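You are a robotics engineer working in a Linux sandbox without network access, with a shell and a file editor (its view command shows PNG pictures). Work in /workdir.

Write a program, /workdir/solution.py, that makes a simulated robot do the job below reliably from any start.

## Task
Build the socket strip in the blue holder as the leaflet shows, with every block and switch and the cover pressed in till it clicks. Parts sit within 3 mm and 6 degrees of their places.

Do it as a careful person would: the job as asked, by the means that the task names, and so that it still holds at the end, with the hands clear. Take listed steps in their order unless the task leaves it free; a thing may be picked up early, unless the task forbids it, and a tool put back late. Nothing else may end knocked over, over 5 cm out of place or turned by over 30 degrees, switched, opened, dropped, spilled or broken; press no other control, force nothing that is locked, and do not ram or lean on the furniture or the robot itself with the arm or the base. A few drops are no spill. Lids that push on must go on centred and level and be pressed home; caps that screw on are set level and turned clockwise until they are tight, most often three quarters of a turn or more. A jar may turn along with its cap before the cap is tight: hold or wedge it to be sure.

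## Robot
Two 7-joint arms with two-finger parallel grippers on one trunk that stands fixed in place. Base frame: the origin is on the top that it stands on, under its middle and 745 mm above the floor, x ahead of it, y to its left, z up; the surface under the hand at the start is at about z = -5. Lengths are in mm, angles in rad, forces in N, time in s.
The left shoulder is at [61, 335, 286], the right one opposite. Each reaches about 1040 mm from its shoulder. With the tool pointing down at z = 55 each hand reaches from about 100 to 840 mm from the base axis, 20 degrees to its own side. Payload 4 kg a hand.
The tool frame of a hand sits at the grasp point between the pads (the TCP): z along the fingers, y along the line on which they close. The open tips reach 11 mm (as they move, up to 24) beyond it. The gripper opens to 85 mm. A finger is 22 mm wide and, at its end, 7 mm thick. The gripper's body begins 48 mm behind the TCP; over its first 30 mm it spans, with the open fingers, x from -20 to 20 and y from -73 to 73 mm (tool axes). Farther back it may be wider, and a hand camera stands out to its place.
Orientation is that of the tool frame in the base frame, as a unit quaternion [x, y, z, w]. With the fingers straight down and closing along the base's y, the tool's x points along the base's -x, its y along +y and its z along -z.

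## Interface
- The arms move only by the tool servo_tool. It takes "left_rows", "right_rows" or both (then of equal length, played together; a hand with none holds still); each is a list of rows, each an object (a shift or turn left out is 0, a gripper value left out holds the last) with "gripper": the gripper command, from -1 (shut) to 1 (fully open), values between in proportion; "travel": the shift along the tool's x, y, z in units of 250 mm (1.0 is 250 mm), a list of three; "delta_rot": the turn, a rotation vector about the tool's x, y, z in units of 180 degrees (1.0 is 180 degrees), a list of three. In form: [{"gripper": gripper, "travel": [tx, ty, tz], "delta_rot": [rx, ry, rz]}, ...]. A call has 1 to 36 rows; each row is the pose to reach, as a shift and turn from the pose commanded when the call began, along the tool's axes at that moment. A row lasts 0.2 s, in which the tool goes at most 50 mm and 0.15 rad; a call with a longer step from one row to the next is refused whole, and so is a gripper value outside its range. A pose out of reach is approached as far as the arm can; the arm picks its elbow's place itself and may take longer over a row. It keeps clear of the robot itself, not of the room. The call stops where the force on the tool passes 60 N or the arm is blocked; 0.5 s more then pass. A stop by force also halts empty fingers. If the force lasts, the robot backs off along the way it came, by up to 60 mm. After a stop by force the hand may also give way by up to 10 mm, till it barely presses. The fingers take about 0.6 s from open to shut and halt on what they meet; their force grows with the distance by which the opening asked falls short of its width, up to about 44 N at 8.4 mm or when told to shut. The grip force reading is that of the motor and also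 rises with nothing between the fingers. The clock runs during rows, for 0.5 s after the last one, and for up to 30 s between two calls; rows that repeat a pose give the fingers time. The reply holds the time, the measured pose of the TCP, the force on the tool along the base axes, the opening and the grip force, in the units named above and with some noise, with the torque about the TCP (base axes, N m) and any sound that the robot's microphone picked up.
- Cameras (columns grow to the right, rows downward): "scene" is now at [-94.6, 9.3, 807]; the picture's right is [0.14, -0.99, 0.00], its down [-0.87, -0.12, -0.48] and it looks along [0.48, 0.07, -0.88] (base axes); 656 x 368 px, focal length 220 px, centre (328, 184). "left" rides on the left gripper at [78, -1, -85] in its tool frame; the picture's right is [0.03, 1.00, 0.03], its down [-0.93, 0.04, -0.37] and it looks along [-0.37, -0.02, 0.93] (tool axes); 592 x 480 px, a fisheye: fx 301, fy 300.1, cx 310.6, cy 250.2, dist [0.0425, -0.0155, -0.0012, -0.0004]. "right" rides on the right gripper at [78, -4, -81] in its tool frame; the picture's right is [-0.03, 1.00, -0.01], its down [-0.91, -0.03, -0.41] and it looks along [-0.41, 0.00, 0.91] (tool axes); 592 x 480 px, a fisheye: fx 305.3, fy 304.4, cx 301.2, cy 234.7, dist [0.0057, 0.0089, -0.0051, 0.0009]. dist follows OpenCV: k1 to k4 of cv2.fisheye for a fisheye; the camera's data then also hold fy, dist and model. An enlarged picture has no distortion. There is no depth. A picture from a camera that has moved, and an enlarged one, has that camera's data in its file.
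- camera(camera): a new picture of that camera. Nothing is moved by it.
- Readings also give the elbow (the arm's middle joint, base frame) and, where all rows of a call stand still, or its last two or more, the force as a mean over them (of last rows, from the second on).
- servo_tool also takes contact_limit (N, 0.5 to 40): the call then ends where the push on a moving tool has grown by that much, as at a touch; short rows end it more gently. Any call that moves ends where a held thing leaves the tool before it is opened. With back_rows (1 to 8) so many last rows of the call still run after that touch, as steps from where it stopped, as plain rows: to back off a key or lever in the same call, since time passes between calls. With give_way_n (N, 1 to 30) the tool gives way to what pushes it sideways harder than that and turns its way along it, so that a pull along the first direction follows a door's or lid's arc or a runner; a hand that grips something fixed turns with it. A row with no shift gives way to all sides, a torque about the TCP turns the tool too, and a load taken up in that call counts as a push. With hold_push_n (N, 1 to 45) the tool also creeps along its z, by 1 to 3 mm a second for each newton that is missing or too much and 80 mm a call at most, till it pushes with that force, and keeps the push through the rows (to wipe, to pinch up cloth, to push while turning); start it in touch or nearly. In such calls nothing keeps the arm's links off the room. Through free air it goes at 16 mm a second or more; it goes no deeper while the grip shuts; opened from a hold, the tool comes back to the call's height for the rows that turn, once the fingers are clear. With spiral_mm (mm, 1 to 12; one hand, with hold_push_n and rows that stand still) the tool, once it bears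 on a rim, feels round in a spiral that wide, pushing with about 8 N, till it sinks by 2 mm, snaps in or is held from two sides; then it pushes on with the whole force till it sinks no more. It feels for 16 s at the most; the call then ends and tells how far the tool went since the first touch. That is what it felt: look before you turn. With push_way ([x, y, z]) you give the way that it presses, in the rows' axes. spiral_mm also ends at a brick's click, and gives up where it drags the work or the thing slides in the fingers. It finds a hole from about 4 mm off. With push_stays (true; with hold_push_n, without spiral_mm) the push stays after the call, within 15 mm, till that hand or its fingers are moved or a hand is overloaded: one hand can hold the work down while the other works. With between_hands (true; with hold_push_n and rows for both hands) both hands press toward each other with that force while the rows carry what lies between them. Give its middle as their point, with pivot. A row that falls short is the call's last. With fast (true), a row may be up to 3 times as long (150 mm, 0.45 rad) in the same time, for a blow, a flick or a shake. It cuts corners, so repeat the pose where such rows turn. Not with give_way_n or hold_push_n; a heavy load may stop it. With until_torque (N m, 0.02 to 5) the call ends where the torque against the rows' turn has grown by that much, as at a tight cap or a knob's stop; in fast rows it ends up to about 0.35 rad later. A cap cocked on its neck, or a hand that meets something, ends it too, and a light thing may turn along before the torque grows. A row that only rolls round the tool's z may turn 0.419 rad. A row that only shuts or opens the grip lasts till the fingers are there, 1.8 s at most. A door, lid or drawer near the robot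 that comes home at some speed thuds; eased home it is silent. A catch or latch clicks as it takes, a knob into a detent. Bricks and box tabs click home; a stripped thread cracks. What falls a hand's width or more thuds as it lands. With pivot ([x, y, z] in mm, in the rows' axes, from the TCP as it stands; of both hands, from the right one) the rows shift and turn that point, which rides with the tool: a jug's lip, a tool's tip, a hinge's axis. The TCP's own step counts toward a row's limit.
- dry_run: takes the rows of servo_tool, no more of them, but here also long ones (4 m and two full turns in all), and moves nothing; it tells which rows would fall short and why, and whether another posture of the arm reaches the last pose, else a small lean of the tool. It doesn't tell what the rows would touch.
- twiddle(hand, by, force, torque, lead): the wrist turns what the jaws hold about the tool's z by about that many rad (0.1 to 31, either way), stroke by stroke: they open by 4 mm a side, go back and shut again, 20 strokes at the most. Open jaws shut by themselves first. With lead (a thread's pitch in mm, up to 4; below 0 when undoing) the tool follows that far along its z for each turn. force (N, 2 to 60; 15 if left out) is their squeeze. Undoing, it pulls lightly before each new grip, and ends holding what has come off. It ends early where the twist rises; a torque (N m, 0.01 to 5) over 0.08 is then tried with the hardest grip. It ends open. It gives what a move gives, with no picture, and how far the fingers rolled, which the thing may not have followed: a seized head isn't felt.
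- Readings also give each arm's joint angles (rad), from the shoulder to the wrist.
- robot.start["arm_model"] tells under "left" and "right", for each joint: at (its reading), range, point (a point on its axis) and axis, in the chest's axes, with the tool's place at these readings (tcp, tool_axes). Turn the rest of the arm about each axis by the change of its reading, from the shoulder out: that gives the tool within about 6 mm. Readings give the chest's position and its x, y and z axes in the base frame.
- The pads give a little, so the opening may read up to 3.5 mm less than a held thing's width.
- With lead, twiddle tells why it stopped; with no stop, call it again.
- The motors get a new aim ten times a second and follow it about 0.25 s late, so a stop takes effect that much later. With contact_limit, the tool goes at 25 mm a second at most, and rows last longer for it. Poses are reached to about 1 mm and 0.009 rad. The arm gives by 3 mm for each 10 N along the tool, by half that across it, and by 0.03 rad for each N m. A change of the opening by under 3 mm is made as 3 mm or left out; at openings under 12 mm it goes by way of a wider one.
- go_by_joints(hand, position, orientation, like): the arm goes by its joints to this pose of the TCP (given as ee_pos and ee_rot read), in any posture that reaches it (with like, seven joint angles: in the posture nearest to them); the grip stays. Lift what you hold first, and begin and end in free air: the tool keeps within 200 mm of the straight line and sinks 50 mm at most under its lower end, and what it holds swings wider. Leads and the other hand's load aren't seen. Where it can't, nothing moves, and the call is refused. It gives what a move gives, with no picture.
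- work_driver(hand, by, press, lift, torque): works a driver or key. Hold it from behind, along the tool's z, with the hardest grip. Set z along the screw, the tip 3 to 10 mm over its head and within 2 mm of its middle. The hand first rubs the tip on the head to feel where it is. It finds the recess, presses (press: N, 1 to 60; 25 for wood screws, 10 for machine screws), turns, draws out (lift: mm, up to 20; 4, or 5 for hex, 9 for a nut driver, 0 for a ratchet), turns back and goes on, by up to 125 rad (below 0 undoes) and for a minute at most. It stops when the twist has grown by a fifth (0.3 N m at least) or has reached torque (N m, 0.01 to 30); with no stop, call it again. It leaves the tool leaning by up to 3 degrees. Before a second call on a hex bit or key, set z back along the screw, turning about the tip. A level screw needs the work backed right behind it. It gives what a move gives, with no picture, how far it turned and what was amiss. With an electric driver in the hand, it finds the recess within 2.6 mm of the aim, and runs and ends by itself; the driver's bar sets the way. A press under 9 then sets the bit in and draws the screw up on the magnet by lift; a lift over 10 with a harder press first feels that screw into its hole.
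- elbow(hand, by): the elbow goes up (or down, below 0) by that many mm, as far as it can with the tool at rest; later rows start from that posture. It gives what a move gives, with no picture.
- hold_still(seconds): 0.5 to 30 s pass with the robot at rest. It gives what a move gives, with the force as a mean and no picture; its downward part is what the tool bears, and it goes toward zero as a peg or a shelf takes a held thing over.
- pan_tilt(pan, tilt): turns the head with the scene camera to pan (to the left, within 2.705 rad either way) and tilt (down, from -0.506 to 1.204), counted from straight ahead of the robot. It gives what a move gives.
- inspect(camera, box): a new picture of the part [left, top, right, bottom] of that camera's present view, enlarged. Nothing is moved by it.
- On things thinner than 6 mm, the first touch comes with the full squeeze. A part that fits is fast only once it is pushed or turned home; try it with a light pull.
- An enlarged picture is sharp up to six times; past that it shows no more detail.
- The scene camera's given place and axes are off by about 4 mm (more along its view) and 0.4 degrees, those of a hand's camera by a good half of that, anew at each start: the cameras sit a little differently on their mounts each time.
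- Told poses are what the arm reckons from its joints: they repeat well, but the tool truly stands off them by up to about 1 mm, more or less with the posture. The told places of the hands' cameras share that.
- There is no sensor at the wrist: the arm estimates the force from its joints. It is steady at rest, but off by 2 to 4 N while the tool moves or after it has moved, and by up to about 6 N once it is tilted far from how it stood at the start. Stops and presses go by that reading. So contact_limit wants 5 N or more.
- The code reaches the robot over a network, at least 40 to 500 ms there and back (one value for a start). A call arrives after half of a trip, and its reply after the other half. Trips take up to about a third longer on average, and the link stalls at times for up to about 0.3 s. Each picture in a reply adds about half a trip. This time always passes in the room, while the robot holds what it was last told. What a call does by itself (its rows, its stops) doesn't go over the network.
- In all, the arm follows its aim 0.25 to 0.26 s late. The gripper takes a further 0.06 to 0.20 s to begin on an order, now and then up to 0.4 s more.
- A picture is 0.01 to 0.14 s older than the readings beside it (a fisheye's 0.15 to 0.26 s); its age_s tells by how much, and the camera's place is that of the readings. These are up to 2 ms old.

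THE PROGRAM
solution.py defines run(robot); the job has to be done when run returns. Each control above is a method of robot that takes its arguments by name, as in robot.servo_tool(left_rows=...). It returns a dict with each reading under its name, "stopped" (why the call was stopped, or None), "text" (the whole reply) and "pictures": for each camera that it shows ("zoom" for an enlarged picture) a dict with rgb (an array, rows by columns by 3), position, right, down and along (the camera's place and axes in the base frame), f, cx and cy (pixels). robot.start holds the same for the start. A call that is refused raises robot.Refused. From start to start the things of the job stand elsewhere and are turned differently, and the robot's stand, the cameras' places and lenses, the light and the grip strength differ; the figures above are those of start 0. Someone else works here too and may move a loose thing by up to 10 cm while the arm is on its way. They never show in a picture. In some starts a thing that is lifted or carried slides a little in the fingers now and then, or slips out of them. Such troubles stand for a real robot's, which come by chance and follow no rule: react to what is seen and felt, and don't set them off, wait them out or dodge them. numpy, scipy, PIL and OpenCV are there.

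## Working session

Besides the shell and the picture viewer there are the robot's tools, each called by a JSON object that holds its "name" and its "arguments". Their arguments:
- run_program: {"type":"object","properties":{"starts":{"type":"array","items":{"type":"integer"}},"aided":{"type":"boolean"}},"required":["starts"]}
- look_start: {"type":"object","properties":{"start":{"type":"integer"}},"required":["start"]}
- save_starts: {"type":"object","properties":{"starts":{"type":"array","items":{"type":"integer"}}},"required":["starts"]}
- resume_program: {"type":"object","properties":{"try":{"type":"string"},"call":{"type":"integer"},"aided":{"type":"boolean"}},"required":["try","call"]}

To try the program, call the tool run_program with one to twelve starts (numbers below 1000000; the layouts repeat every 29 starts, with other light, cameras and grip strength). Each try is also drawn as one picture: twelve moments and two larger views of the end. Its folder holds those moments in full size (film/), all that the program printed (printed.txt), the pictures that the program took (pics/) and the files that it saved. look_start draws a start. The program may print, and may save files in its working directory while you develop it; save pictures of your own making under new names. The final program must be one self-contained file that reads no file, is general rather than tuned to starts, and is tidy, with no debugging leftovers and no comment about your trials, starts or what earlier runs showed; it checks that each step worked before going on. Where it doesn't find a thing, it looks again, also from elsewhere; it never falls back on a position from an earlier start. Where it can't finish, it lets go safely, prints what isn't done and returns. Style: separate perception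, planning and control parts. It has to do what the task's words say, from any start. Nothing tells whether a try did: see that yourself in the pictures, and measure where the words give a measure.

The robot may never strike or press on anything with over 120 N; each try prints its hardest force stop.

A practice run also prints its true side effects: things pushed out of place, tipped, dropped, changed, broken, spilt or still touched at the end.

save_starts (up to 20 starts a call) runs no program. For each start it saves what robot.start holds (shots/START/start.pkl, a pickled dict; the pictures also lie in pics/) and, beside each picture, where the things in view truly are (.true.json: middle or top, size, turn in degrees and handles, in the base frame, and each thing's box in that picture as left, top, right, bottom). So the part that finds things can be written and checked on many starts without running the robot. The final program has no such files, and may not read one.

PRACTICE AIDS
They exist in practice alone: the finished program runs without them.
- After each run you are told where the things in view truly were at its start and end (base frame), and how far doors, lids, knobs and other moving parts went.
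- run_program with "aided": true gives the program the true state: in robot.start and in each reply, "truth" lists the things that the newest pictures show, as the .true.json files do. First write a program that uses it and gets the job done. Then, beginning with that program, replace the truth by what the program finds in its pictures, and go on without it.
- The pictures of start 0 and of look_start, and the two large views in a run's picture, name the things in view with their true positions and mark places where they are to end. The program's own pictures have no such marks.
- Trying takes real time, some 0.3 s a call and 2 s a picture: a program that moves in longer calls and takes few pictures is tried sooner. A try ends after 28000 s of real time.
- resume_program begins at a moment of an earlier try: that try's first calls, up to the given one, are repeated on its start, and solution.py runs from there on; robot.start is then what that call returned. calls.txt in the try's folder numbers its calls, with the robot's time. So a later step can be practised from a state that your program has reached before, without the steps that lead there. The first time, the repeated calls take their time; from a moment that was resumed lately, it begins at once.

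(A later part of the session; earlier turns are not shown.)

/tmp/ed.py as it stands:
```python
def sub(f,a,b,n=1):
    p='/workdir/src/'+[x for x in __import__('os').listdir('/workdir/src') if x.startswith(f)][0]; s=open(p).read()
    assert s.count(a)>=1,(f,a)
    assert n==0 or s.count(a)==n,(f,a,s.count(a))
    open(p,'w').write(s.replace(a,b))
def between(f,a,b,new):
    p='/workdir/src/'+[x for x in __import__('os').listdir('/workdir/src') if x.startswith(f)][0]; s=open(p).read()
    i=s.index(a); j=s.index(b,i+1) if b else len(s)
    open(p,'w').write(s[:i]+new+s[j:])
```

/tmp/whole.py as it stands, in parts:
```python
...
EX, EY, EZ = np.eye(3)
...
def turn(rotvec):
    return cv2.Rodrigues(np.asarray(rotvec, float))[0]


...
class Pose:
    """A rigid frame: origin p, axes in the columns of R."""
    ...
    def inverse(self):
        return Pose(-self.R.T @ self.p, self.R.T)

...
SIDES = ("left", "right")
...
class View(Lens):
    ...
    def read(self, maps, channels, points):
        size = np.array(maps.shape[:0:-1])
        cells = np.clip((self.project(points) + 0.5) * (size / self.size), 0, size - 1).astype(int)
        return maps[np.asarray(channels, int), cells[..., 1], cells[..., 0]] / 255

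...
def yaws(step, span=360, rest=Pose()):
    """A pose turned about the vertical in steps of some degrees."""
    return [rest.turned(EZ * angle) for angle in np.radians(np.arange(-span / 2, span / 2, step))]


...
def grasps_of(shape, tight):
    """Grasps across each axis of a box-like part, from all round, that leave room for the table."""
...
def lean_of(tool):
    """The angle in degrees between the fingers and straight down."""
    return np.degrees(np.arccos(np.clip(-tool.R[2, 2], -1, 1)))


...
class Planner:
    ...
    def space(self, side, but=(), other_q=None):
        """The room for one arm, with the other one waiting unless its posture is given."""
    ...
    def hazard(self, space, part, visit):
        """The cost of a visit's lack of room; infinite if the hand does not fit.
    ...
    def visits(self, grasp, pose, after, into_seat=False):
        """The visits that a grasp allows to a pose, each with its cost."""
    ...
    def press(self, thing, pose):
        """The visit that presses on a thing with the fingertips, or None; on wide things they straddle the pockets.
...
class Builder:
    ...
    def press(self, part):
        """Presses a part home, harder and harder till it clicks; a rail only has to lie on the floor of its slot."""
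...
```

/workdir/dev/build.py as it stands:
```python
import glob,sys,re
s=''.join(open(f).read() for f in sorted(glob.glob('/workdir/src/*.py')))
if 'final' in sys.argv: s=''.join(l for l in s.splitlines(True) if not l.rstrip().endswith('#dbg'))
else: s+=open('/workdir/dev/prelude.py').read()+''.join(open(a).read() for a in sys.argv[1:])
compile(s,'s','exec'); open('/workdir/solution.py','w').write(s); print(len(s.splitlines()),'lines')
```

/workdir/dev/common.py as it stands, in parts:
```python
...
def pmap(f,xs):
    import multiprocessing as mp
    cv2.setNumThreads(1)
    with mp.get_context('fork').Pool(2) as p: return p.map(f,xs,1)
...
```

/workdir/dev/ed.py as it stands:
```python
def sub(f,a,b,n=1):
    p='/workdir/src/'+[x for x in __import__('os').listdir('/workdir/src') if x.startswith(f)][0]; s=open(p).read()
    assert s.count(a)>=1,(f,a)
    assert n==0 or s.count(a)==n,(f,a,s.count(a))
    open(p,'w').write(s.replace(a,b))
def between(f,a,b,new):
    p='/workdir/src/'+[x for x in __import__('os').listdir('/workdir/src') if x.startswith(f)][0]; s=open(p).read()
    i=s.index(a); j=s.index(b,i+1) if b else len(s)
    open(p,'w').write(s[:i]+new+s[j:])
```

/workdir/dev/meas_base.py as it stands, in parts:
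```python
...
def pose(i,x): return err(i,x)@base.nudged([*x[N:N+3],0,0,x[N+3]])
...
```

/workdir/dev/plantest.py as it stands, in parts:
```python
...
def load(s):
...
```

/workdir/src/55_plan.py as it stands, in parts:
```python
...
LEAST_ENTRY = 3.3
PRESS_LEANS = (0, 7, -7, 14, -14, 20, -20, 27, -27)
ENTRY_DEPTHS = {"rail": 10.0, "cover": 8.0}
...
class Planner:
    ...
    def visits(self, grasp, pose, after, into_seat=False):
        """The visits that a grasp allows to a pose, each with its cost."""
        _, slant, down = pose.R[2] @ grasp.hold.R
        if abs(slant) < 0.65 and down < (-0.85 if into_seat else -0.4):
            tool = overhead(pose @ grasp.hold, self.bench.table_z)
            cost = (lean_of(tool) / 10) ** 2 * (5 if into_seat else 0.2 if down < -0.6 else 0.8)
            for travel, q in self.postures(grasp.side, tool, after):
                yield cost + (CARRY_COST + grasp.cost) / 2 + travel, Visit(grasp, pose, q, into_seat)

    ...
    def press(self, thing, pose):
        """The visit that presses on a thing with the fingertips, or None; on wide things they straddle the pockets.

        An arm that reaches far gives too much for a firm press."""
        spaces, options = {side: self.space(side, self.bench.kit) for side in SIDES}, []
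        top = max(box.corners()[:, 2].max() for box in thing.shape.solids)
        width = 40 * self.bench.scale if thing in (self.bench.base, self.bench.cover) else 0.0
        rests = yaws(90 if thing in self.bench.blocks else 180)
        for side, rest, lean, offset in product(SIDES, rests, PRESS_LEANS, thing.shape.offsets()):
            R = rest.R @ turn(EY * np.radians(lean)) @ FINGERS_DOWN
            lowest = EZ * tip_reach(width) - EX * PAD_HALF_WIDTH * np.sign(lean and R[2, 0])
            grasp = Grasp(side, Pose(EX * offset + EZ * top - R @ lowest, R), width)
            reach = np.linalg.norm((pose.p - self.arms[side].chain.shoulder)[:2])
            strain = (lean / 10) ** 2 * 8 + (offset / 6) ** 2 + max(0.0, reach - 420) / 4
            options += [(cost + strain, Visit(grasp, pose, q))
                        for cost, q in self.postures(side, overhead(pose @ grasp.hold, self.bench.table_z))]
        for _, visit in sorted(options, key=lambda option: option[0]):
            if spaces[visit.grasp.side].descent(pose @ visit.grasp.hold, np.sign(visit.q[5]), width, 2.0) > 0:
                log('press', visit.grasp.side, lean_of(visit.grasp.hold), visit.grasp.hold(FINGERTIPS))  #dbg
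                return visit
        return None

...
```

```bash
cd /workdir && cat > /tmp/t.py <<'E'
exec(open('/workdir/dev/plantest.py').read().split('def f(s)')[0])
def f(a):
    x,y,yaw=a
    b,P,arms=load(6)
    g=Pose(np.array([x,y,b.base.pose.p[2]]),turn(EZ*np.radians(yaw)))@b.base.pose.inverse()
    for t in [b.base,b.rack,b.cover]+b.rails: t.pose=g@t.pose
    for p in b.blocks: p.pose=None
    out=[]
    for part in b.order:
        sp={s:P.space(s,[part]) for s in SIDES}; best=[]
        for tight in (0,1):
            for g,seat in product(grasps_of(part.shape,tight),yaws(180,rest=b.base.pose@part.seat)[1:]):
                for c,v in P.visits(g,seat,None,True):
                    h=P.hazard(sp[g.side],part,v)
                    if h<np.inf: best.append((c+h,g.side[0]+str(round(lean_of(g.hold)))+'T'*tight))
            if best: break
        part.pose=b.base.pose@part.seat; pr=P.press(part,part.pose); part.seated=True
        if len(best)<3 or not pr or 'T' in min(best)[1] or min(best)[0]>95: out.append(f"{part}:{len(best)}{best and min(best)[1]}/{pr and pr.grasp.side[0]+str(round(lean_of(pr.grasp.hold)))}")
    print(a,*out,flush=True)
pmap(f,[(x,y,w) for x in(160,172) for y in (130,220,300,380) for w in(-84,-95)])
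E
time python /tmp/t.py
```

```text
(160, 130, -95)
(160, 130, -84)
(160, 220, -95) fuse:2r10/l27 lamp:5l27/l27
(160, 220, -84) mains:1l27/None fuse:1l27/None breaker:3r20T/r20 lamp:2r27/r20
(160, 300, -95) breaker:1l27/l27 lamp:1l27/l27 red switch:1l27/l27
(160, 300, -84) fuse:1l27/l27 breaker:1l27/l27 lamp:1l27/None outlet:4r10/None red switch:1l27/None
(160, 380, -95) outlet:4r10/None yellow switch:1l27/l27
(160, 380, -84) outlet:2l27/None yellow switch:1l27/l27 green switch:2r10/r14
(172, 130, -95)
(172, 130, -84)
(172, 220, -95)
(172, 220, -84) mains:2l27/None fuse:1l27/None breaker:2r10/r20 lamp:5l27/r14
(172, 300, -95) red switch:2l27/l27
(172, 300, -84) fuse:1l27/l27 breaker:1l27/l27 lamp:1l27/l27 red switch:1l27/l27 yellow switch:2r10/l27
(172, 380, -84) outlet:2l27/l27 yellow switch:1l27/l27 green switch:2r10/l27
(172, 380, -95) outlet:2l27/l27 yellow switch:1l27/l27
real	0m56.581s
user	1m51.676s
sys	0m0.137s
```

```bash
cd /workdir && python - <<'E'
import pickle,glob
d=pickle.load(open(sorted(glob.glob('shots/*/start.pkl'))[0],'rb'))
m=d['arm_model']['left']
print([j['range'] for j in m['joints']] if 'joints' in m else m)
exec(open('/workdir/dev/ed.py').read())
sub('55','20, -20, 27, -27)','20, -20, 27, -27, 34, -34, 40, -40)')
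sub('55','down < (-0.85 if into_seat else -0.4)','down < (-0.75 if into_seat else -0.4)')
sub('55','rests = yaws(90 if thing in self.bench.blocks else 180)','rests = yaws(45 if thing in self.bench.blocks else 180)')
sub('55','''max(0.0, reach - 420) / 4
''','''max(0.0, reach - 420) / 4 + 40 * abs(R[0, 1] * R[1, 1])
''')
E
python /tmp/t.py
```

```text
{'at': [0.23143, 0.34034, 0.9156, 1.49679, -0.27035, 1.4378, -2.44905], 'range': [[-3.05433, 3.05433], [-2.19911, 2.19911], [-3.05433, 3.05433], [0.03491, 2.53073], [-3.05433, 3.05433], [-2.04204, 2.04204], [-3.05433, 3.05433]], 'point': [[60.0, 330.0, -128.3], [61.2, 335.2, 0.0], [131.1, 325.3, 198.3], [203.2, 304.4, 395.0], [365.9, 431.3, 365.5], [446.8, 498.2, 351.4], [446.9, 498.0, 184.0]], 'axis': [[0.0, 0.0, -1.0], [0.2293, 0.9734, 0.0], [0.3249, -0.0765, 0.9426], [-0.5878, 0.7645, 0.2647], [0.7629, 0.6327, -0.1331], [-0.6383, 0.7698, 0.0], [-0.0004, -0.0004, -1.0]], 'slides': [False, False, False, False, False, False, False], 'tcp': [446.8, 498.0, 41.9], 'tool_axes': [[-1.0, 0.0002, 0.0004], [0.0002, 1.0, -0.0004], [-0.0004, -0.0004, -1.0]]}
(160, 130, -95)
(160, 130, -84)
(160, 220, -95) fuse:3r10/l27 lamp:10l27/l27
(160, 220, -84) fuse:2l27/l34 breaker:4r20T/l34 lamp:3r27/l34
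(160, 300, -95) breaker:1l27/l20 lamp:2l27/l27
(160, 300, -84) fuse:2l27/l27 breaker:1l27/l27 lamp:2l27/l27
(160, 380, -84) yellow switch:1l27/l27 green switch:2r10/r14
(160, 380, -95) yellow switch:1l27/l27
(172, 130, -95)
(172, 130, -84)
(172, 220, -95)
(172, 220, -84) fuse:2l27/l34 breaker:2r10/l34 lamp:16l40/r14
(172, 300, -95)
(172, 300, -84) fuse:2l27/l20 breaker:1l27/l27 lamp:2l27/l27 yellow switch:2r10/l27
(172, 380, -95) yellow switch:1l27/l27
(172, 380, -84) yellow switch:1l27/l27 green switch:2r10/l27
```

```bash
cd /workdir && python dev/build.py && df -h . | tail -1 && du -sh runs
```

```text
2259 lines
/dev/vda        252G   12G   70G  15% /
9.5G	runs
```

{"name": "run_program", "arguments": {"starts": [12,13,14,15,16,17,18,19,20,21]}}

```text
start 12: the program ran to its end; ended at 1562 s after 963 calls; force stops 0; side effects: none; picture: runs/039_start12/film.png
truly, at the start (base frame, mm): brass contact rail middle [331.0, 282.0, 7.0], turned -88.0 degrees; brass contact rail middle [364.0, 284.0, 7.0], turned -88.0 degrees; mains connector middle [333.0, 453.0, 4.0], turned -176.0 degrees; fuse carrier middle [316.0, -37.0, -1.0], turned 83.0 degrees; overload breaker middle [130.0, 69.0, 2.0], turned -57.0 degrees; pilot lamp middle [488.0, -168.0, -1.0], turned 6.0 degrees; red rocker switch middle [214.0, -164.0, 1.0], turned 177.0 degrees; outlet block middle [481.0, -21.0, 10.0], turned -121.0 degrees; yellow rocker switch middle [292.0, -110.0, 1.0], turned -158.0 degrees; outlet block middle [63.0, 136.0, 10.0], turned 5.0 degrees; green rocker switch middle [307.0, 26.0, 1.0], turned 44.0 degrees; outlet block middle [489.0, -97.0, 10.0], turned 2.0 degrees; blue rocker switch middle [438.0, 61.0, 1.0], turned 11.0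 degrees; outlet block middle [224.0, -11.0, 10.0], turned 167.0 degrees; charger block middle [125.0, -134.0, 3.0], turned 74.0 degrees; socket strip cover middle [465.0, 280.0, 9.0], turned -84.0 degrees
truly, at the end (base frame, mm): brass contact rail middle [283.0, 280.0, 11.0], turned -88.0 degrees; brass contact rail middle [239.0, 278.0, 11.0], turned -88.0 degrees; mains connector middle [254.0, 440.0, 18.0], turned 92.0 degrees; fuse carrier middle [255.0, 419.0, 18.0], turned 93.0 degrees; pilot lamp middle [257.0, 381.0, 18.0], turned 92.0 degrees; outlet block middle [266.0, 151.0, 18.0], turned -88.0 degrees; yellow rocker switch middle [260.0, 302.0, 19.0], turned 93.0 degrees; outlet block middle [261.0, 272.0, 18.0], turned -88.0 degrees; green rocker switch middle [263.0, 242.0, 19.0], turned 92.0 degrees; outlet block middle [264.0, 212.0, 18.0], turned 92.0 degrees; blue rocker switch middle [265.0, 181.0, 19.0], turned -88.0 degrees; outlet block middle [259.0, 333.0, 18.0], turned -88.0 degrees; charger block middle [267.0, 118.0, 18.0], turned 92.0 degrees; socket strip cover middle [261.0, 280.0, 17.0], turned -88.0 degrees; green banded branch middle [323.0, -450.0, 35.0], turned 140.0 degrees; red glazed pot middle [343.0, -697.0, 17.0], turned -89.0 degrees
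The socket strip is built.

start 13: the program ran to its end; ended at 1786 s after 1121 calls; force stops 0; side effects: none; picture: runs/039_start13/film.png
truly, at the start (base frame, mm): brass contact rail middle [317.0, 246.0, 6.0], turned -96.0 degrees; brass contact rail middle [351.0, 242.0, 6.0], turned -96.0 degrees; mains connector middle [236.0, -38.0, 3.0], turned 150.0 degrees; fuse carrier middle [236.0, -96.0, -2.0], turned 19.0 degrees; overload breaker middle [378.0, 448.0, 1.0], turned -100.0 degrees; pilot lamp middle [482.0, 228.0, -2.0], turned 89.0 degrees; red rocker switch middle [376.0, -55.0, -1.0], turned 15.0 degrees; outlet block middle [327.0, 69.0, 9.0], turned -101.0 degrees; yellow rocker switch middle [453.0, 15.0, -1.0], turned 84.0 degrees; outlet block middle [88.0, 38.0, 9.0], turned 176.0 degrees; green rocker switch middle [463.0, -73.0, -1.0], turned -44.0 degrees; outlet block middle [123.0, 109.0, 9.0], turned 36.0 degrees; blue rocker switch middle [40.0, -117.0, -1.0], turned -114.0 degrees; outlet block middle [447.0, -217.0, 9.0], turned 144.0 degrees; charger block middle [155.0, -18.0, 2.0], turned 169.0 degrees; socket strip cover middle [412.0, 236.0, 8.0], turned -96.0 degrees
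truly, at the end (base frame, mm): brass contact rail middle [225.0, 254.0, 10.0], turned -96.0 degrees; brass contact rail middle [270.0, 250.0, 10.0], turned -96.0 degrees; mains connector middle [264.0, 417.0, 17.0], turned -96.0 degrees; fuse carrier middle [261.0, 396.0, 18.0], turned 84.0 degrees; overload breaker middle [260.0, 376.0, 19.0], turned 84.0 degrees; pilot lamp middle [258.0, 356.0, 17.0], turned 84.0 degrees; red rocker switch middle [256.0, 338.0, 18.0], turned -96.0 degrees; outlet block middle [234.0, 120.0, 17.0], turned -96.0 degrees; yellow rocker switch middle [249.0, 276.0, 18.0], turned -96.0 degrees; outlet block middle [240.0, 183.0, 17.0], turned 84.0 degrees; green rocker switch middle [243.0, 213.0, 19.0], turned 84.0 degrees; outlet block middle [253.0, 307.0, 17.0], turned 84.0 degrees; blue rocker switch middle [237.0, 151.0, 18.0], turned 84.0 degrees; outlet block middle [246.0, 245.0, 18.0], turned 84.0 degrees; charger block middle [230.0, 87.0, 17.0], turned -96.0 degrees; socket strip cover middle [247.0, 252.0, 16.0], turned -96.0 degrees
The socket strip is built.

start 14: the program ran to its end; ended at 2505 s after 1123 calls; force stops 0; side effects: none; picture: runs/039_start14/film.png
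truly, at the start (base frame, mm): brass contact rail middle [301.0, 225.0, 8.0], turned -91.0 degrees; brass contact rail middle [334.0, 224.0, 8.0], turned -91.0 degrees; mains connector middle [597.0, -175.0, 5.0], turned 179.0 degrees; fuse carrier middle [89.0, -18.0, 0.0], turned -42.0 degrees; overload breaker middle [379.0, -205.0, 3.0], turned -23.0 degrees; pilot lamp middle [168.0, -108.0, 0.0], turned -54.0 degrees; red rocker switch middle [168.0, -256.0, 1.0], turned -96.0 degrees; outlet block middle [361.0, 446.0, 11.0], turned -43.0 degrees; yellow rocker switch middle [258.0, -73.0, 1.0], turned 40.0 degrees; outlet block middle [94.0, -112.0, 11.0], turned 99.0 degrees; green rocker switch middle [192.0, 3.0, 1.0], turned 150.0 degrees; outlet block middle [291.0, -155.0, 11.0], turned 149.0 degrees; blue rocker switch middle [515.0, -203.0, 1.0], turned 53.0 degrees; outlet block middle [95.0, 50.0, 11.0], turned -31.0 degrees; charger block middle [367.0, -270.0, 4.0], turned 69.0 degrees; socket strip cover middle [406.0, 191.0, 10.0], turned -99.0 degrees
truly, at the end (base frame, mm): brass contact rail middle [209.0, 228.0, 12.0], turned -91.0 degrees; brass contact rail middle [251.0, 227.0, 12.0], turned -91.0 degrees; fuse carrier middle [89.0, -18.0, 0.0], turned -42.0 degrees; overload breaker middle [379.0, -205.0, 3.0], turned -23.0 degrees; pilot lamp middle [168.0, -108.0, 0.0], turned -54.0 degrees; red rocker switch middle [168.0, -256.0, 1.0], turned -96.0 degrees; outlet block middle [361.0, 446.0, 11.0], turned -43.0 degrees; yellow rocker switch middle [258.0, -73.0, 1.0], turned 40.0 degrees; outlet block middle [94.0, -112.0, 11.0], turned 99.0 degrees; green rocker switch middle [192.0, 3.0, 1.0], turned 150.0 degrees; outlet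 block middle [291.0, -155.0, 11.0], turned 149.0 degrees; blue rocker switch middle [515.0, -203.0, 1.0], turned 53.0 degrees; outlet block middle [95.0, 50.0, 11.0], turned -31.0 degrees; charger block middle [367.0, -270.0, 4.0], turned 69.0 degrees; socket strip cover middle [406.0, 191.0, 10.0], turned -99.0 degrees; green banded branch middle [250.0, -502.0, 32.0], turned 137.0 degrees
Stopped: no way to bring the mains to its seat.
Not done: mains, fuse, breaker, lamp, outlet, outlet, outlet, outlet, charger, red switch, yellow switch, green switch, blue switch, cover.

start 15: the program ran to its end; ended at 2009 s after 1085 calls; force stops 0; side effects: none; picture: runs/039_start15/film.png
truly, at the start (base frame, mm): brass contact rail middle [303.0, 218.0, 13.0], turned -89.0 degrees; brass contact rail middle [335.0, 219.0, 13.0], turned -89.0 degrees; mains connector middle [320.0, 428.0, 10.0], turned -6.0 degrees; fuse carrier middle [224.0, -225.0, 5.0], turned 121.0 degrees; overload breaker middle [483.0, -296.0, 8.0], turned 54.0 degrees; pilot lamp middle [314.0, -114.0, 5.0], turned -146.0 degrees; red rocker switch middle [77.0, -89.0, 7.0], turned 118.0 degrees; outlet block middle [112.0, 103.0, 15.0], turned -43.0 degrees; yellow rocker switch middle [115.0, -7.0, 7.0], turned 163.0 degrees; outlet block middle [414.0, 0.0, 15.0], turned 123.0 degrees; green rocker switch middle [352.0, 40.0, 7.0], turned 90.0 degrees; outlet block middle [394.0, -229.0, 15.0], turned 15.0 degrees; blue rocker switch middle [143.0, -329.0, 7.0], turned -66.0 degrees; outlet block middle [263.0, -147.0, 15.0], turned -4.0 degrees; charger block middle [285.0, -246.0, 9.0], turned -102.0 degrees; socket strip cover middle [405.0, 232.0, 15.0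], turned 98.0 degrees
truly, at the end (base frame, mm): brass contact rail middle [253.0, 217.0, 16.0], turned -89.0 degrees; brass contact rail middle [211.0, 216.0, 16.0], turned -89.0 degrees; mains connector middle [227.0, 371.0, 23.0], turned 92.0 degrees; fuse carrier middle [228.0, 351.0, 23.0], turned -88.0 degrees; overload breaker middle [229.0, 333.0, 24.0], turned -88.0 degrees; pilot lamp middle [229.0, 314.0, 23.0], turned -88.0 degrees; red rocker switch middle [230.0, 297.0, 24.0], turned 91.0 degrees; outlet block middle [232.0, 209.0, 23.0], turned -89.0 degrees; yellow rocker switch middle [231.0, 238.0, 24.0], turned 91.0 degrees; outlet block middle [230.0, 268.0, 24.0], turned 91.0 degrees; green rocker switch middle [232.0, 180.0, 24.0], turned 91.0 degrees; outlet block middle [235.0, 92.0, 23.0], turned 91.0 degrees; blue rocker switch middle [234.0, 121.0, 24.0], turned 91.0 degrees; outlet block middle [233.0, 150.0, 23.0], turned 91.0 degrees; charger block middle [235.0, 60.0, 23.0], turned 91.0 degrees; socket strip cover middle [232.0, 216.0, 23.0], turned -89.0 degrees
The socket strip is built.

start 16: the program ran to its end; ended at 1909 s after 1121 calls; force stops 0; side effects: none; picture: runs/039_start16/film.png
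truly, at the start (base frame, mm): brass contact rail middle [300.0, 255.0, 6.0], turned -96.0 degrees; brass contact rail middle [334.0, 252.0, 6.0], turned -96.0 degrees; mains connector middle [390.0, -124.0, 3.0], turned 52.0 degrees; fuse carrier middle [233.0, -10.0, -2.0], turned -134.0 degrees; overload breaker middle [29.0, -176.0, 1.0], turned 106.0 degrees; pilot lamp middle [122.0, -128.0, -2.0], turned -53.0 degrees; red rocker switch middle [210.0, -91.0, -1.0], turned 9.0 degrees; outlet block middle [337.0, 468.0, 9.0], turned -130.0 degrees; yellow rocker switch middle [425.0, 28.0, -1.0], turned 3.0 degrees; outlet block middle [387.0, -345.0, 9.0], turned 132.0 degrees; green rocker switch middle [137.0, 1.0, -1.0], turned -174.0 degrees; outlet block middle [338.0, 17.0, 9.0], turned -46.0 degrees; blue rocker switch middle [50.0, -86.0, -1.0], turned -133.0 degrees; outlet block middle [344.0, -188.0, 9.0], turned 58.0 degrees; charger block middle [177.0, -238.0, 2.0], turned -91.0 degrees; socket strip cover middle [442.0, 243.0, 8.0], turned -102.0 degrees
truly, at the end (base frame, mm): brass contact rail middle [253.0, 260.0, 10.0], turned -96.0 degrees; brass contact rail middle [208.0, 264.0, 10.0], turned -96.0 degrees; mains connector middle [247.0, 428.0, 17.0], turned -96.0 degrees; fuse carrier middle [245.0, 406.0, 17.0], turned 85.0 degrees; overload breaker middle [242.0, 387.0, 19.0], turned -96.0 degrees; pilot lamp middle [241.0, 367.0, 17.0], turned -96.0 degrees; red rocker switch middle [239.0, 349.0, 18.0], turned -96.0 degrees; outlet block middle [229.0, 255.0, 17.0], turned -96.0 degrees; yellow rocker switch middle [232.0, 286.0, 18.0], turned 84.0 degrees; outlet block middle [223.0, 192.0, 17.0], turned -96.0 degrees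; green rocker switch middle [226.0, 223.0, 18.0], turned -96.0 degrees; outlet block middle [236.0, 317.0, 17.0], turned -96.0 degrees; blue rocker switch middle [220.0, 161.0, 19.0], turned 84.0 degrees; outlet block middle [217.0, 130.0, 17.0], turned 84.0 degrees; charger block middle [213.0, 96.0, 17.0], turned 84.0 degrees; socket strip cover middle [230.0, 262.0, 16.0], turned -96.0 degrees
The socket strip is built.

start 17: the program ran to its end; ended at 449 s after 202 calls; force stops 111, the hardest at 86 N; side effects: none; picture: runs/039_start17/film.png
truly, at the start (base frame, mm): brass contact rail middle [353.0, 234.0, 12.0], turned -133.0 degrees; brass contact rail middle [379.0, 211.0, 12.0], turned -133.0 degrees; mains connector middle [89.0, 134.0, 9.0], turned -57.0 degrees; fuse carrier middle [104.0, -121.0, 4.0], turned 92.0 degrees; overload breaker middle [150.0, 87.0, 7.0], turned 168.0 degrees; pilot lamp middle [3.0, 106.0, 4.0], turned -9.0 degrees; red rocker switch middle [384.0, 35.0, 6.0], turned 135.0 degrees; outlet block middle [255.0, -16.0, 15.0], turned 47.0 degrees; yellow rocker switch middle [248.0, 90.0, 6.0], turned 15.0 degrees; outlet block middle [132.0, -65.0, 15.0], turned 144.0 degrees; green rocker switch middle [133.0, 2.0, 6.0], turned -120.0 degrees; outlet block middle [83.0, 64.0, 15.0], turned -83.0 degrees; blue rocker switch middle [184.0, -309.0, 6.0], turned 84.0 degrees; outlet block middle [201.0, -59.0, 15.0], turned -177.0 degrees; charger block middle [589.0, 242.0, 15.0], turned 116.0 degrees; socket strip cover middle [405.0, 156.0, 15.0], turned -131.0 degrees
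truly, at the end (base frame, mm): brass contact rail middle [353.0, 234.0, 12.0], turned -133.0 degrees; brass contact rail middle [379.0, 211.0, 12.0], turned -133.0 degrees; mains connector middle [89.0, 134.0, 9.0], turned -57.0 degrees; fuse carrier middle [104.0, -121.0, 4.0], turned 92.0 degrees; overload breaker middle [150.0, 87.0, 7.0], turned 168.0 degrees; pilot lamp middle [3.0, 106.0, 4.0], turned -9.0 degrees; red rocker switch middle [384.0, 35.0, 6.0], turned 135.0 degrees; outlet block middle [255.0, -16.0, 15.0], turned 47.0 degrees; yellow rocker switch middle [248.0, 90.0, 6.0], turned 15.0 degrees; outlet block middle [132.0, -65.0, 15.0], turned 144.0 degrees; green rocker switch middle [133.0, 2.0, 6.0], turned -120.0 degrees; outlet block middle [83.0, 64.0, 15.0], turned -83.0 degrees; blue rocker switch middle [184.0, -309.0, 6.0], turned 84.0 degrees; outlet block middle [201.0, -59.0, 15.0], turned -177.0 degrees; charger block middle [589.0, 242.0, 15.0], turned 116.0 degrees; socket strip cover middle [405.0, 156.0, 15.0], turned -131.0 degrees
Stopped: the holder, the rack or the leaflet is not in sight.
Not done: rail, rail, mains, fuse, breaker, lamp, outlet, outlet, outlet, outlet, charger, red switch, yellow switch, green switch, blue switch, cover.

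start 18: the program ran to its end; ended at 1778 s after 1120 calls; force stops 0; side effects: none; picture: runs/039_start18/film.png
truly, at the start (base frame, mm): brass contact rail middle [363.0, 250.0, 6.0], turned -96.0 degrees; brass contact rail middle [398.0, 247.0, 6.0], turned -96.0 degrees; mains connector middle [337.0, 24.0, 3.0], turned -75.0 degrees; fuse carrier middle [196.0, -74.0, -2.0], turned 27.0 degrees; overload breaker middle [158.0, -193.0, 1.0], turned -90.0 degrees; pilot lamp middle [138.0, -113.0, -2.0], turned -119.0 degrees; red rocker switch middle [449.0, 14.0, 0.0], turned 132.0 degrees; outlet block middle [549.0, 471.0, 9.0], turned -175.0 degrees; yellow rocker switch middle [111.0, 119.0, 0.0], turned 94.0 degrees; outlet block middle [384.0, -25.0, 9.0], turned 157.0 degrees; green rocker switch middle [279.0, -43.0, 0.0], turned -114.0 degrees; outlet block middle [440.0, -82.0, 9.0], turned 91.0 degrees; blue rocker switch middle [93.0, 48.0, 0.0], turned 83.0 degrees; outlet block middle [325.0, -188.0, 9.0], turned -33.0 degrees; charger block middle [167.0, 123.0, 2.0], turned -177.0 degrees; socket strip cover middle [467.0, 252.0, 9.0], turned -91.0 degrees
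truly, at the end (base frame, mm): brass contact rail middle [271.0, 259.0, 10.0], turned -96.0 degrees; brass contact rail middle [316.0, 254.0, 10.0], turned -96.0 degrees; mains connector middle [311.0, 425.0, 18.0], turned 85.0 degrees; fuse carrier middle [309.0, 403.0, 18.0], turned -96.0 degrees; overload breaker middle [307.0, 383.0, 20.0], turned 84.0 degrees; pilot lamp middle [305.0, 363.0, 18.0], turned -96.0 degrees; red rocker switch middle [303.0, 345.0, 20.0], turned -95.0 degrees; outlet block middle [280.0, 122.0, 18.0], turned 84.0 degrees; yellow rocker switch middle [296.0, 281.0, 19.0], turned -96.0 degrees; outlet block middle [299.0, 313.0, 18.0], turned -96.0 degrees; green rocker switch middle [290.0, 218.0, 19.0], turned 84.0 degrees; outlet block middle [287.0, 186.0, 18.0], turned 84.0 degrees; blue rocker switch middle [283.0, 154.0, 19.0], turned -95.0 degrees; outlet block middle [293.0, 249.0, 18.0], turned 84.0 degrees; charger block middle [277.0, 88.0, 18.0], turned 84.0 degrees; socket strip cover middle [294.0, 257.0, 17.0], turned -96.0 degrees
The socket strip is built.

start 19: the program ran to its end; ended at 189 s after 68 calls; force stops 0; side effects: none; picture: runs/039_start19/film.png
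truly, at the start (base frame, mm): brass contact rail middle [346.0, 222.0, 9.0], turned -93.0 degrees; brass contact rail middle [381.0, 220.0, 9.0], turned -93.0 degrees; mains connector middle [421.0, -35.0, 6.0], turned 18.0 degrees; fuse carrier middle [355.0, -56.0, 1.0], turned 76.0 degrees; overload breaker middle [334.0, -147.0, 4.0], turned 28.0 degrees; pilot lamp middle [112.0, -98.0, 1.0], turned 97.0 degrees; red rocker switch middle [440.0, -89.0, 3.0], turned -149.0 degrees; outlet block middle [421.0, 472.0, 12.0], turned -41.0 degrees; yellow rocker switch middle [432.0, -159.0, 3.0], turned -160.0 degrees; outlet block middle [99.0, 74.0, 12.0], turned 25.0 degrees; green rocker switch middle [132.0, -269.0, 3.0], turned -131.0 degrees; outlet block middle [554.0, -282.0, 12.0], turned -74.0 degrees; blue rocker switch middle [242.0, -83.0, 3.0], turned -77.0 degrees; outlet block middle [486.0, -298.0, 12.0], turned 97.0 degrees; charger block middle [381.0, -122.0, 5.0], turned -76.0 degrees; socket strip cover middle [447.0, 223.0, 12.0], turned -100.0 degrees
truly, at the end (base frame, mm): brass contact rail middle [346.0, 222.0, 9.0], turned -93.0 degrees; brass contact rail middle [381.0, 220.0, 9.0], turned -93.0 degrees; mains connector middle [421.0, -35.0, 6.0], turned 18.0 degrees; fuse carrier middle [355.0, -56.0, 1.0], turned 76.0 degrees; overload breaker middle [334.0, -147.0, 4.0], turned 28.0 degrees; pilot lamp middle [112.0, -98.0, 1.0], turned 97.0 degrees; red rocker switch middle [440.0, -89.0, 3.0], turned -149.0 degrees; outlet block middle [421.0, 472.0, 12.0], turned -41.0 degrees; yellow rocker switch middle [432.0, -159.0, 3.0], turned -160.0 degrees; outlet block middle [99.0, 74.0, 12.0], turned 25.0 degrees; green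 rocker switch middle [132.0, -269.0, 3.0], turned -131.0 degrees; outlet block middle [554.0, -282.0, 12.0], turned -74.0 degrees; blue rocker switch middle [242.0, -83.0, 3.0], turned -77.0 degrees; outlet block middle [486.0, -298.0, 12.0], turned 97.0 degrees; charger block middle [381.0, -122.0, 5.0], turned -76.0 degrees; socket strip cover middle [447.0, 223.0, 12.0], turned -100.0 degrees
Stopped: no way to press on the base.
Not done: rail, rail, mains, fuse, breaker, lamp, outlet, outlet, outlet, outlet, charger, red switch, yellow switch, green switch, blue switch, cover.

start 20: the program ran to its end; ended at 2145 s after 1151 calls; force stops 0; side effects: none; picture: runs/039_start20/film.png
truly, at the start (base frame, mm): brass contact rail middle [307.0, 195.0, 5.0], turned -88.0 degrees; brass contact rail middle [338.0, 196.0, 5.0], turned -88.0 degrees; mains connector middle [553.0, -293.0, 2.0], turned -120.0 degrees; fuse carrier middle [107.0, -185.0, -3.0], turned -59.0 degrees; overload breaker middle [128.0, 82.0, 0.0], turned 25.0 degrees; pilot lamp middle [413.0, -6.0, -3.0], turned -38.0 degrees; red rocker switch middle [347.0, -289.0, -1.0], turned -64.0 degrees; outlet block middle [295.0, 376.0, 7.0], turned 51.0 degrees; yellow rocker switch middle [312.0, -74.0, -1.0], turned -166.0 degrees; outlet block middle [164.0, -62.0, 7.0], turned 180.0 degrees; green rocker switch middle [296.0, -9.0, -1.0], turned 107.0 degrees; outlet block middle [256.0, -177.0, 7.0], turned 74.0 degrees; blue rocker switch middle [402.0, -225.0, -1.0], turned -20.0 degrees; outlet block middle [344.0, -136.0, 7.0], turned 150.0 degrees; charger block middle [149.0, -256.0, 1.0], turned 149.0 degrees; socket strip cover middle [398.0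, 207.0, 7.0], turned -94.0 degrees
truly, at the end (base frame, mm): brass contact rail middle [256.0, 194.0, 8.0], turned -88.0 degrees; brass contact rail middle [215.0, 193.0, 8.0], turned -88.0 degrees; mains connector middle [231.0, 345.0, 15.0], turned -88.0 degrees; fuse carrier middle [231.0, 326.0, 16.0], turned -88.0 degrees; overload breaker middle [232.0, 307.0, 16.0], turned 92.0 degrees; pilot lamp middle [232.0, 289.0, 15.0], turned 92.0 degrees; red rocker switch middle [233.0, 273.0, 17.0], turned -88.0 degrees; outlet block middle [240.0, 71.0, 15.0], turned -88.0 degrees; yellow rocker switch middle [235.0, 215.0, 16.0], turned 92.0 degrees; outlet block middle [234.0, 244.0, 15.0], turned -88.0 degrees; green rocker switch middle [237.0, 158.0, 16.0], turned 92.0 degrees; outlet block middle [238.0, 129.0, 15.0], turned 92.0 degrees; blue rocker switch middle [239.0, 100.0, 16.0], turned 91.0 degrees; outlet block middle [236.0, 187.0, 15.0], turned -88.0 degrees; charger block middle [240.0, 40.0, 16.0], turned -88.0 degrees; socket strip cover middle [236.0, 193.0, 14.0], turned -88.0 degrees
The socket strip is built.

start 21: the program ran to its end; ended at 2416 s after 1291 calls; force stops 0; side effects: none; picture: runs/039_start21/film.png
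truly, at the start (base frame, mm): brass contact rail middle [373.0, 233.0, 7.0], turned -95.0 degrees; brass contact rail middle [405.0, 230.0, 7.0], turned -95.0 degrees; fuse carrier middle [289.0, 4.0, -1.0], turned -136.0 degrees; overload breaker middle [208.0, -97.0, 2.0], turned -179.0 degrees; pilot lamp middle [470.0, -270.0, -1.0], turned -30.0 degrees; red rocker switch middle [152.0, 123.0, 1.0], turned 95.0 degrees; outlet block middle [452.0, 412.0, 10.0], turned -23.0 degrees; yellow rocker switch middle [479.0, -147.0, 1.0], turned -84.0 degrees; outlet block middle [397.0, -174.0, 10.0], turned -124.0 degrees; green rocker switch middle [195.0, -162.0, 1.0], turned -132.0 degrees; outlet block middle [108.0, -215.0, 10.0], turned 65.0 degrees; blue rocker switch middle [302.0, -86.0, 1.0], turned 106.0 degrees; outlet block middle [218.0, 141.0, 10.0], turned -29.0 degrees; charger block middle [372.0, -79.0, 3.0], turned 90.0 degrees; socket strip cover middle [458.0, 151.0, 9.0], turned -93.0 degrees; leaflet middle [654.0, 9.0, 126.0], turned -100.0 degrees
truly, at the end (base frame, mm): brass contact rail middle [324.0, 238.0, 11.0], turned -95.0 degrees; brass contact rail middle [281.0, 242.0, 11.0], turned -95.0 degrees; mains connector middle [317.0, 397.0, 18.0], turned -95.0 degrees; fuse carrier middle [315.0, 376.0, 18.0], turned 84.0 degrees; overload breaker middle [313.0, 358.0, 19.0], turned 85.0 degrees; pilot lamp middle [311.0, 339.0, 18.0], turned -95.0 degrees; red rocker switch middle [310.0, 322.0, 20.0], turned 85.0 degrees; outlet block middle [291.0, 114.0, 18.0], turned -96.0 degrees; yellow rocker switch middle [304.0, 262.0, 20.0], turned 85.0 degrees; outlet block middle [307.0, 292.0, 18.0], turned -96.0 degrees; green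 rocker switch middle [299.0, 203.0, 19.0], turned -95.0 degrees; outlet block middle [296.0, 173.0, 18.0], turned 85.0 degrees; blue rocker switch middle [294.0, 144.0, 19.0], turned -95.0 degrees; outlet block middle [302.0, 233.0, 18.0], turned -95.0 degrees; charger block middle [288.0, 82.0, 18.0], turned 85.0 degrees; socket strip cover middle [302.0, 240.0, 17.0], turned -95.0 degrees
The socket strip is built.
```

```bash
cd /workdir && ls runs | tail -30 && wc -l src/*.py && cat dev/rep.sh
```

```text
029_start59
029_start60
029_start61
029_start62
029_start63
029_start64
029_start65
029_start66
029_start67
029_start68
029_start69
030_start66
031_start66
032_start66
033_start66
034_start66
035_start66
036_start66
037_start66
038_start66
039_start12
039_start13
039_start14
039_start15
039_start16
039_start17
039_start18
039_start19
039_start20
039_start21
    13 src/00_head.py
   191 src/10_geometry.py
   118 src/15_robot.py
   194 src/20_kit.py
   252 src/30_vision.py
   259 src/35_search.py
    51 src/38_clutter.py
   248 src/40_bench.py
   135 src/50_space.py
   264 src/55_plan.py
   157 src/60_arm.py
   344 src/70_build.py
  2226 total
#!/bin/bash
# summary of a batch
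for d in $(ls -d /workdir/runs/$1_start* | sort -V); do echo "== $(basename $d) $(tail -n1 $d/log.txt | cut -d']' -f1)] $(tail -n 2 $d/printed.txt | tr '\n' ' ' | cut -c1-110)"; grep -E "SETBACK|REFUSED|groped|EVENT.*stopped" $d/log.txt | sed 's/; the commanded.*//; s/servo_tool //' | cut -c1-${3:-130} | head -${2:-12}; done
```

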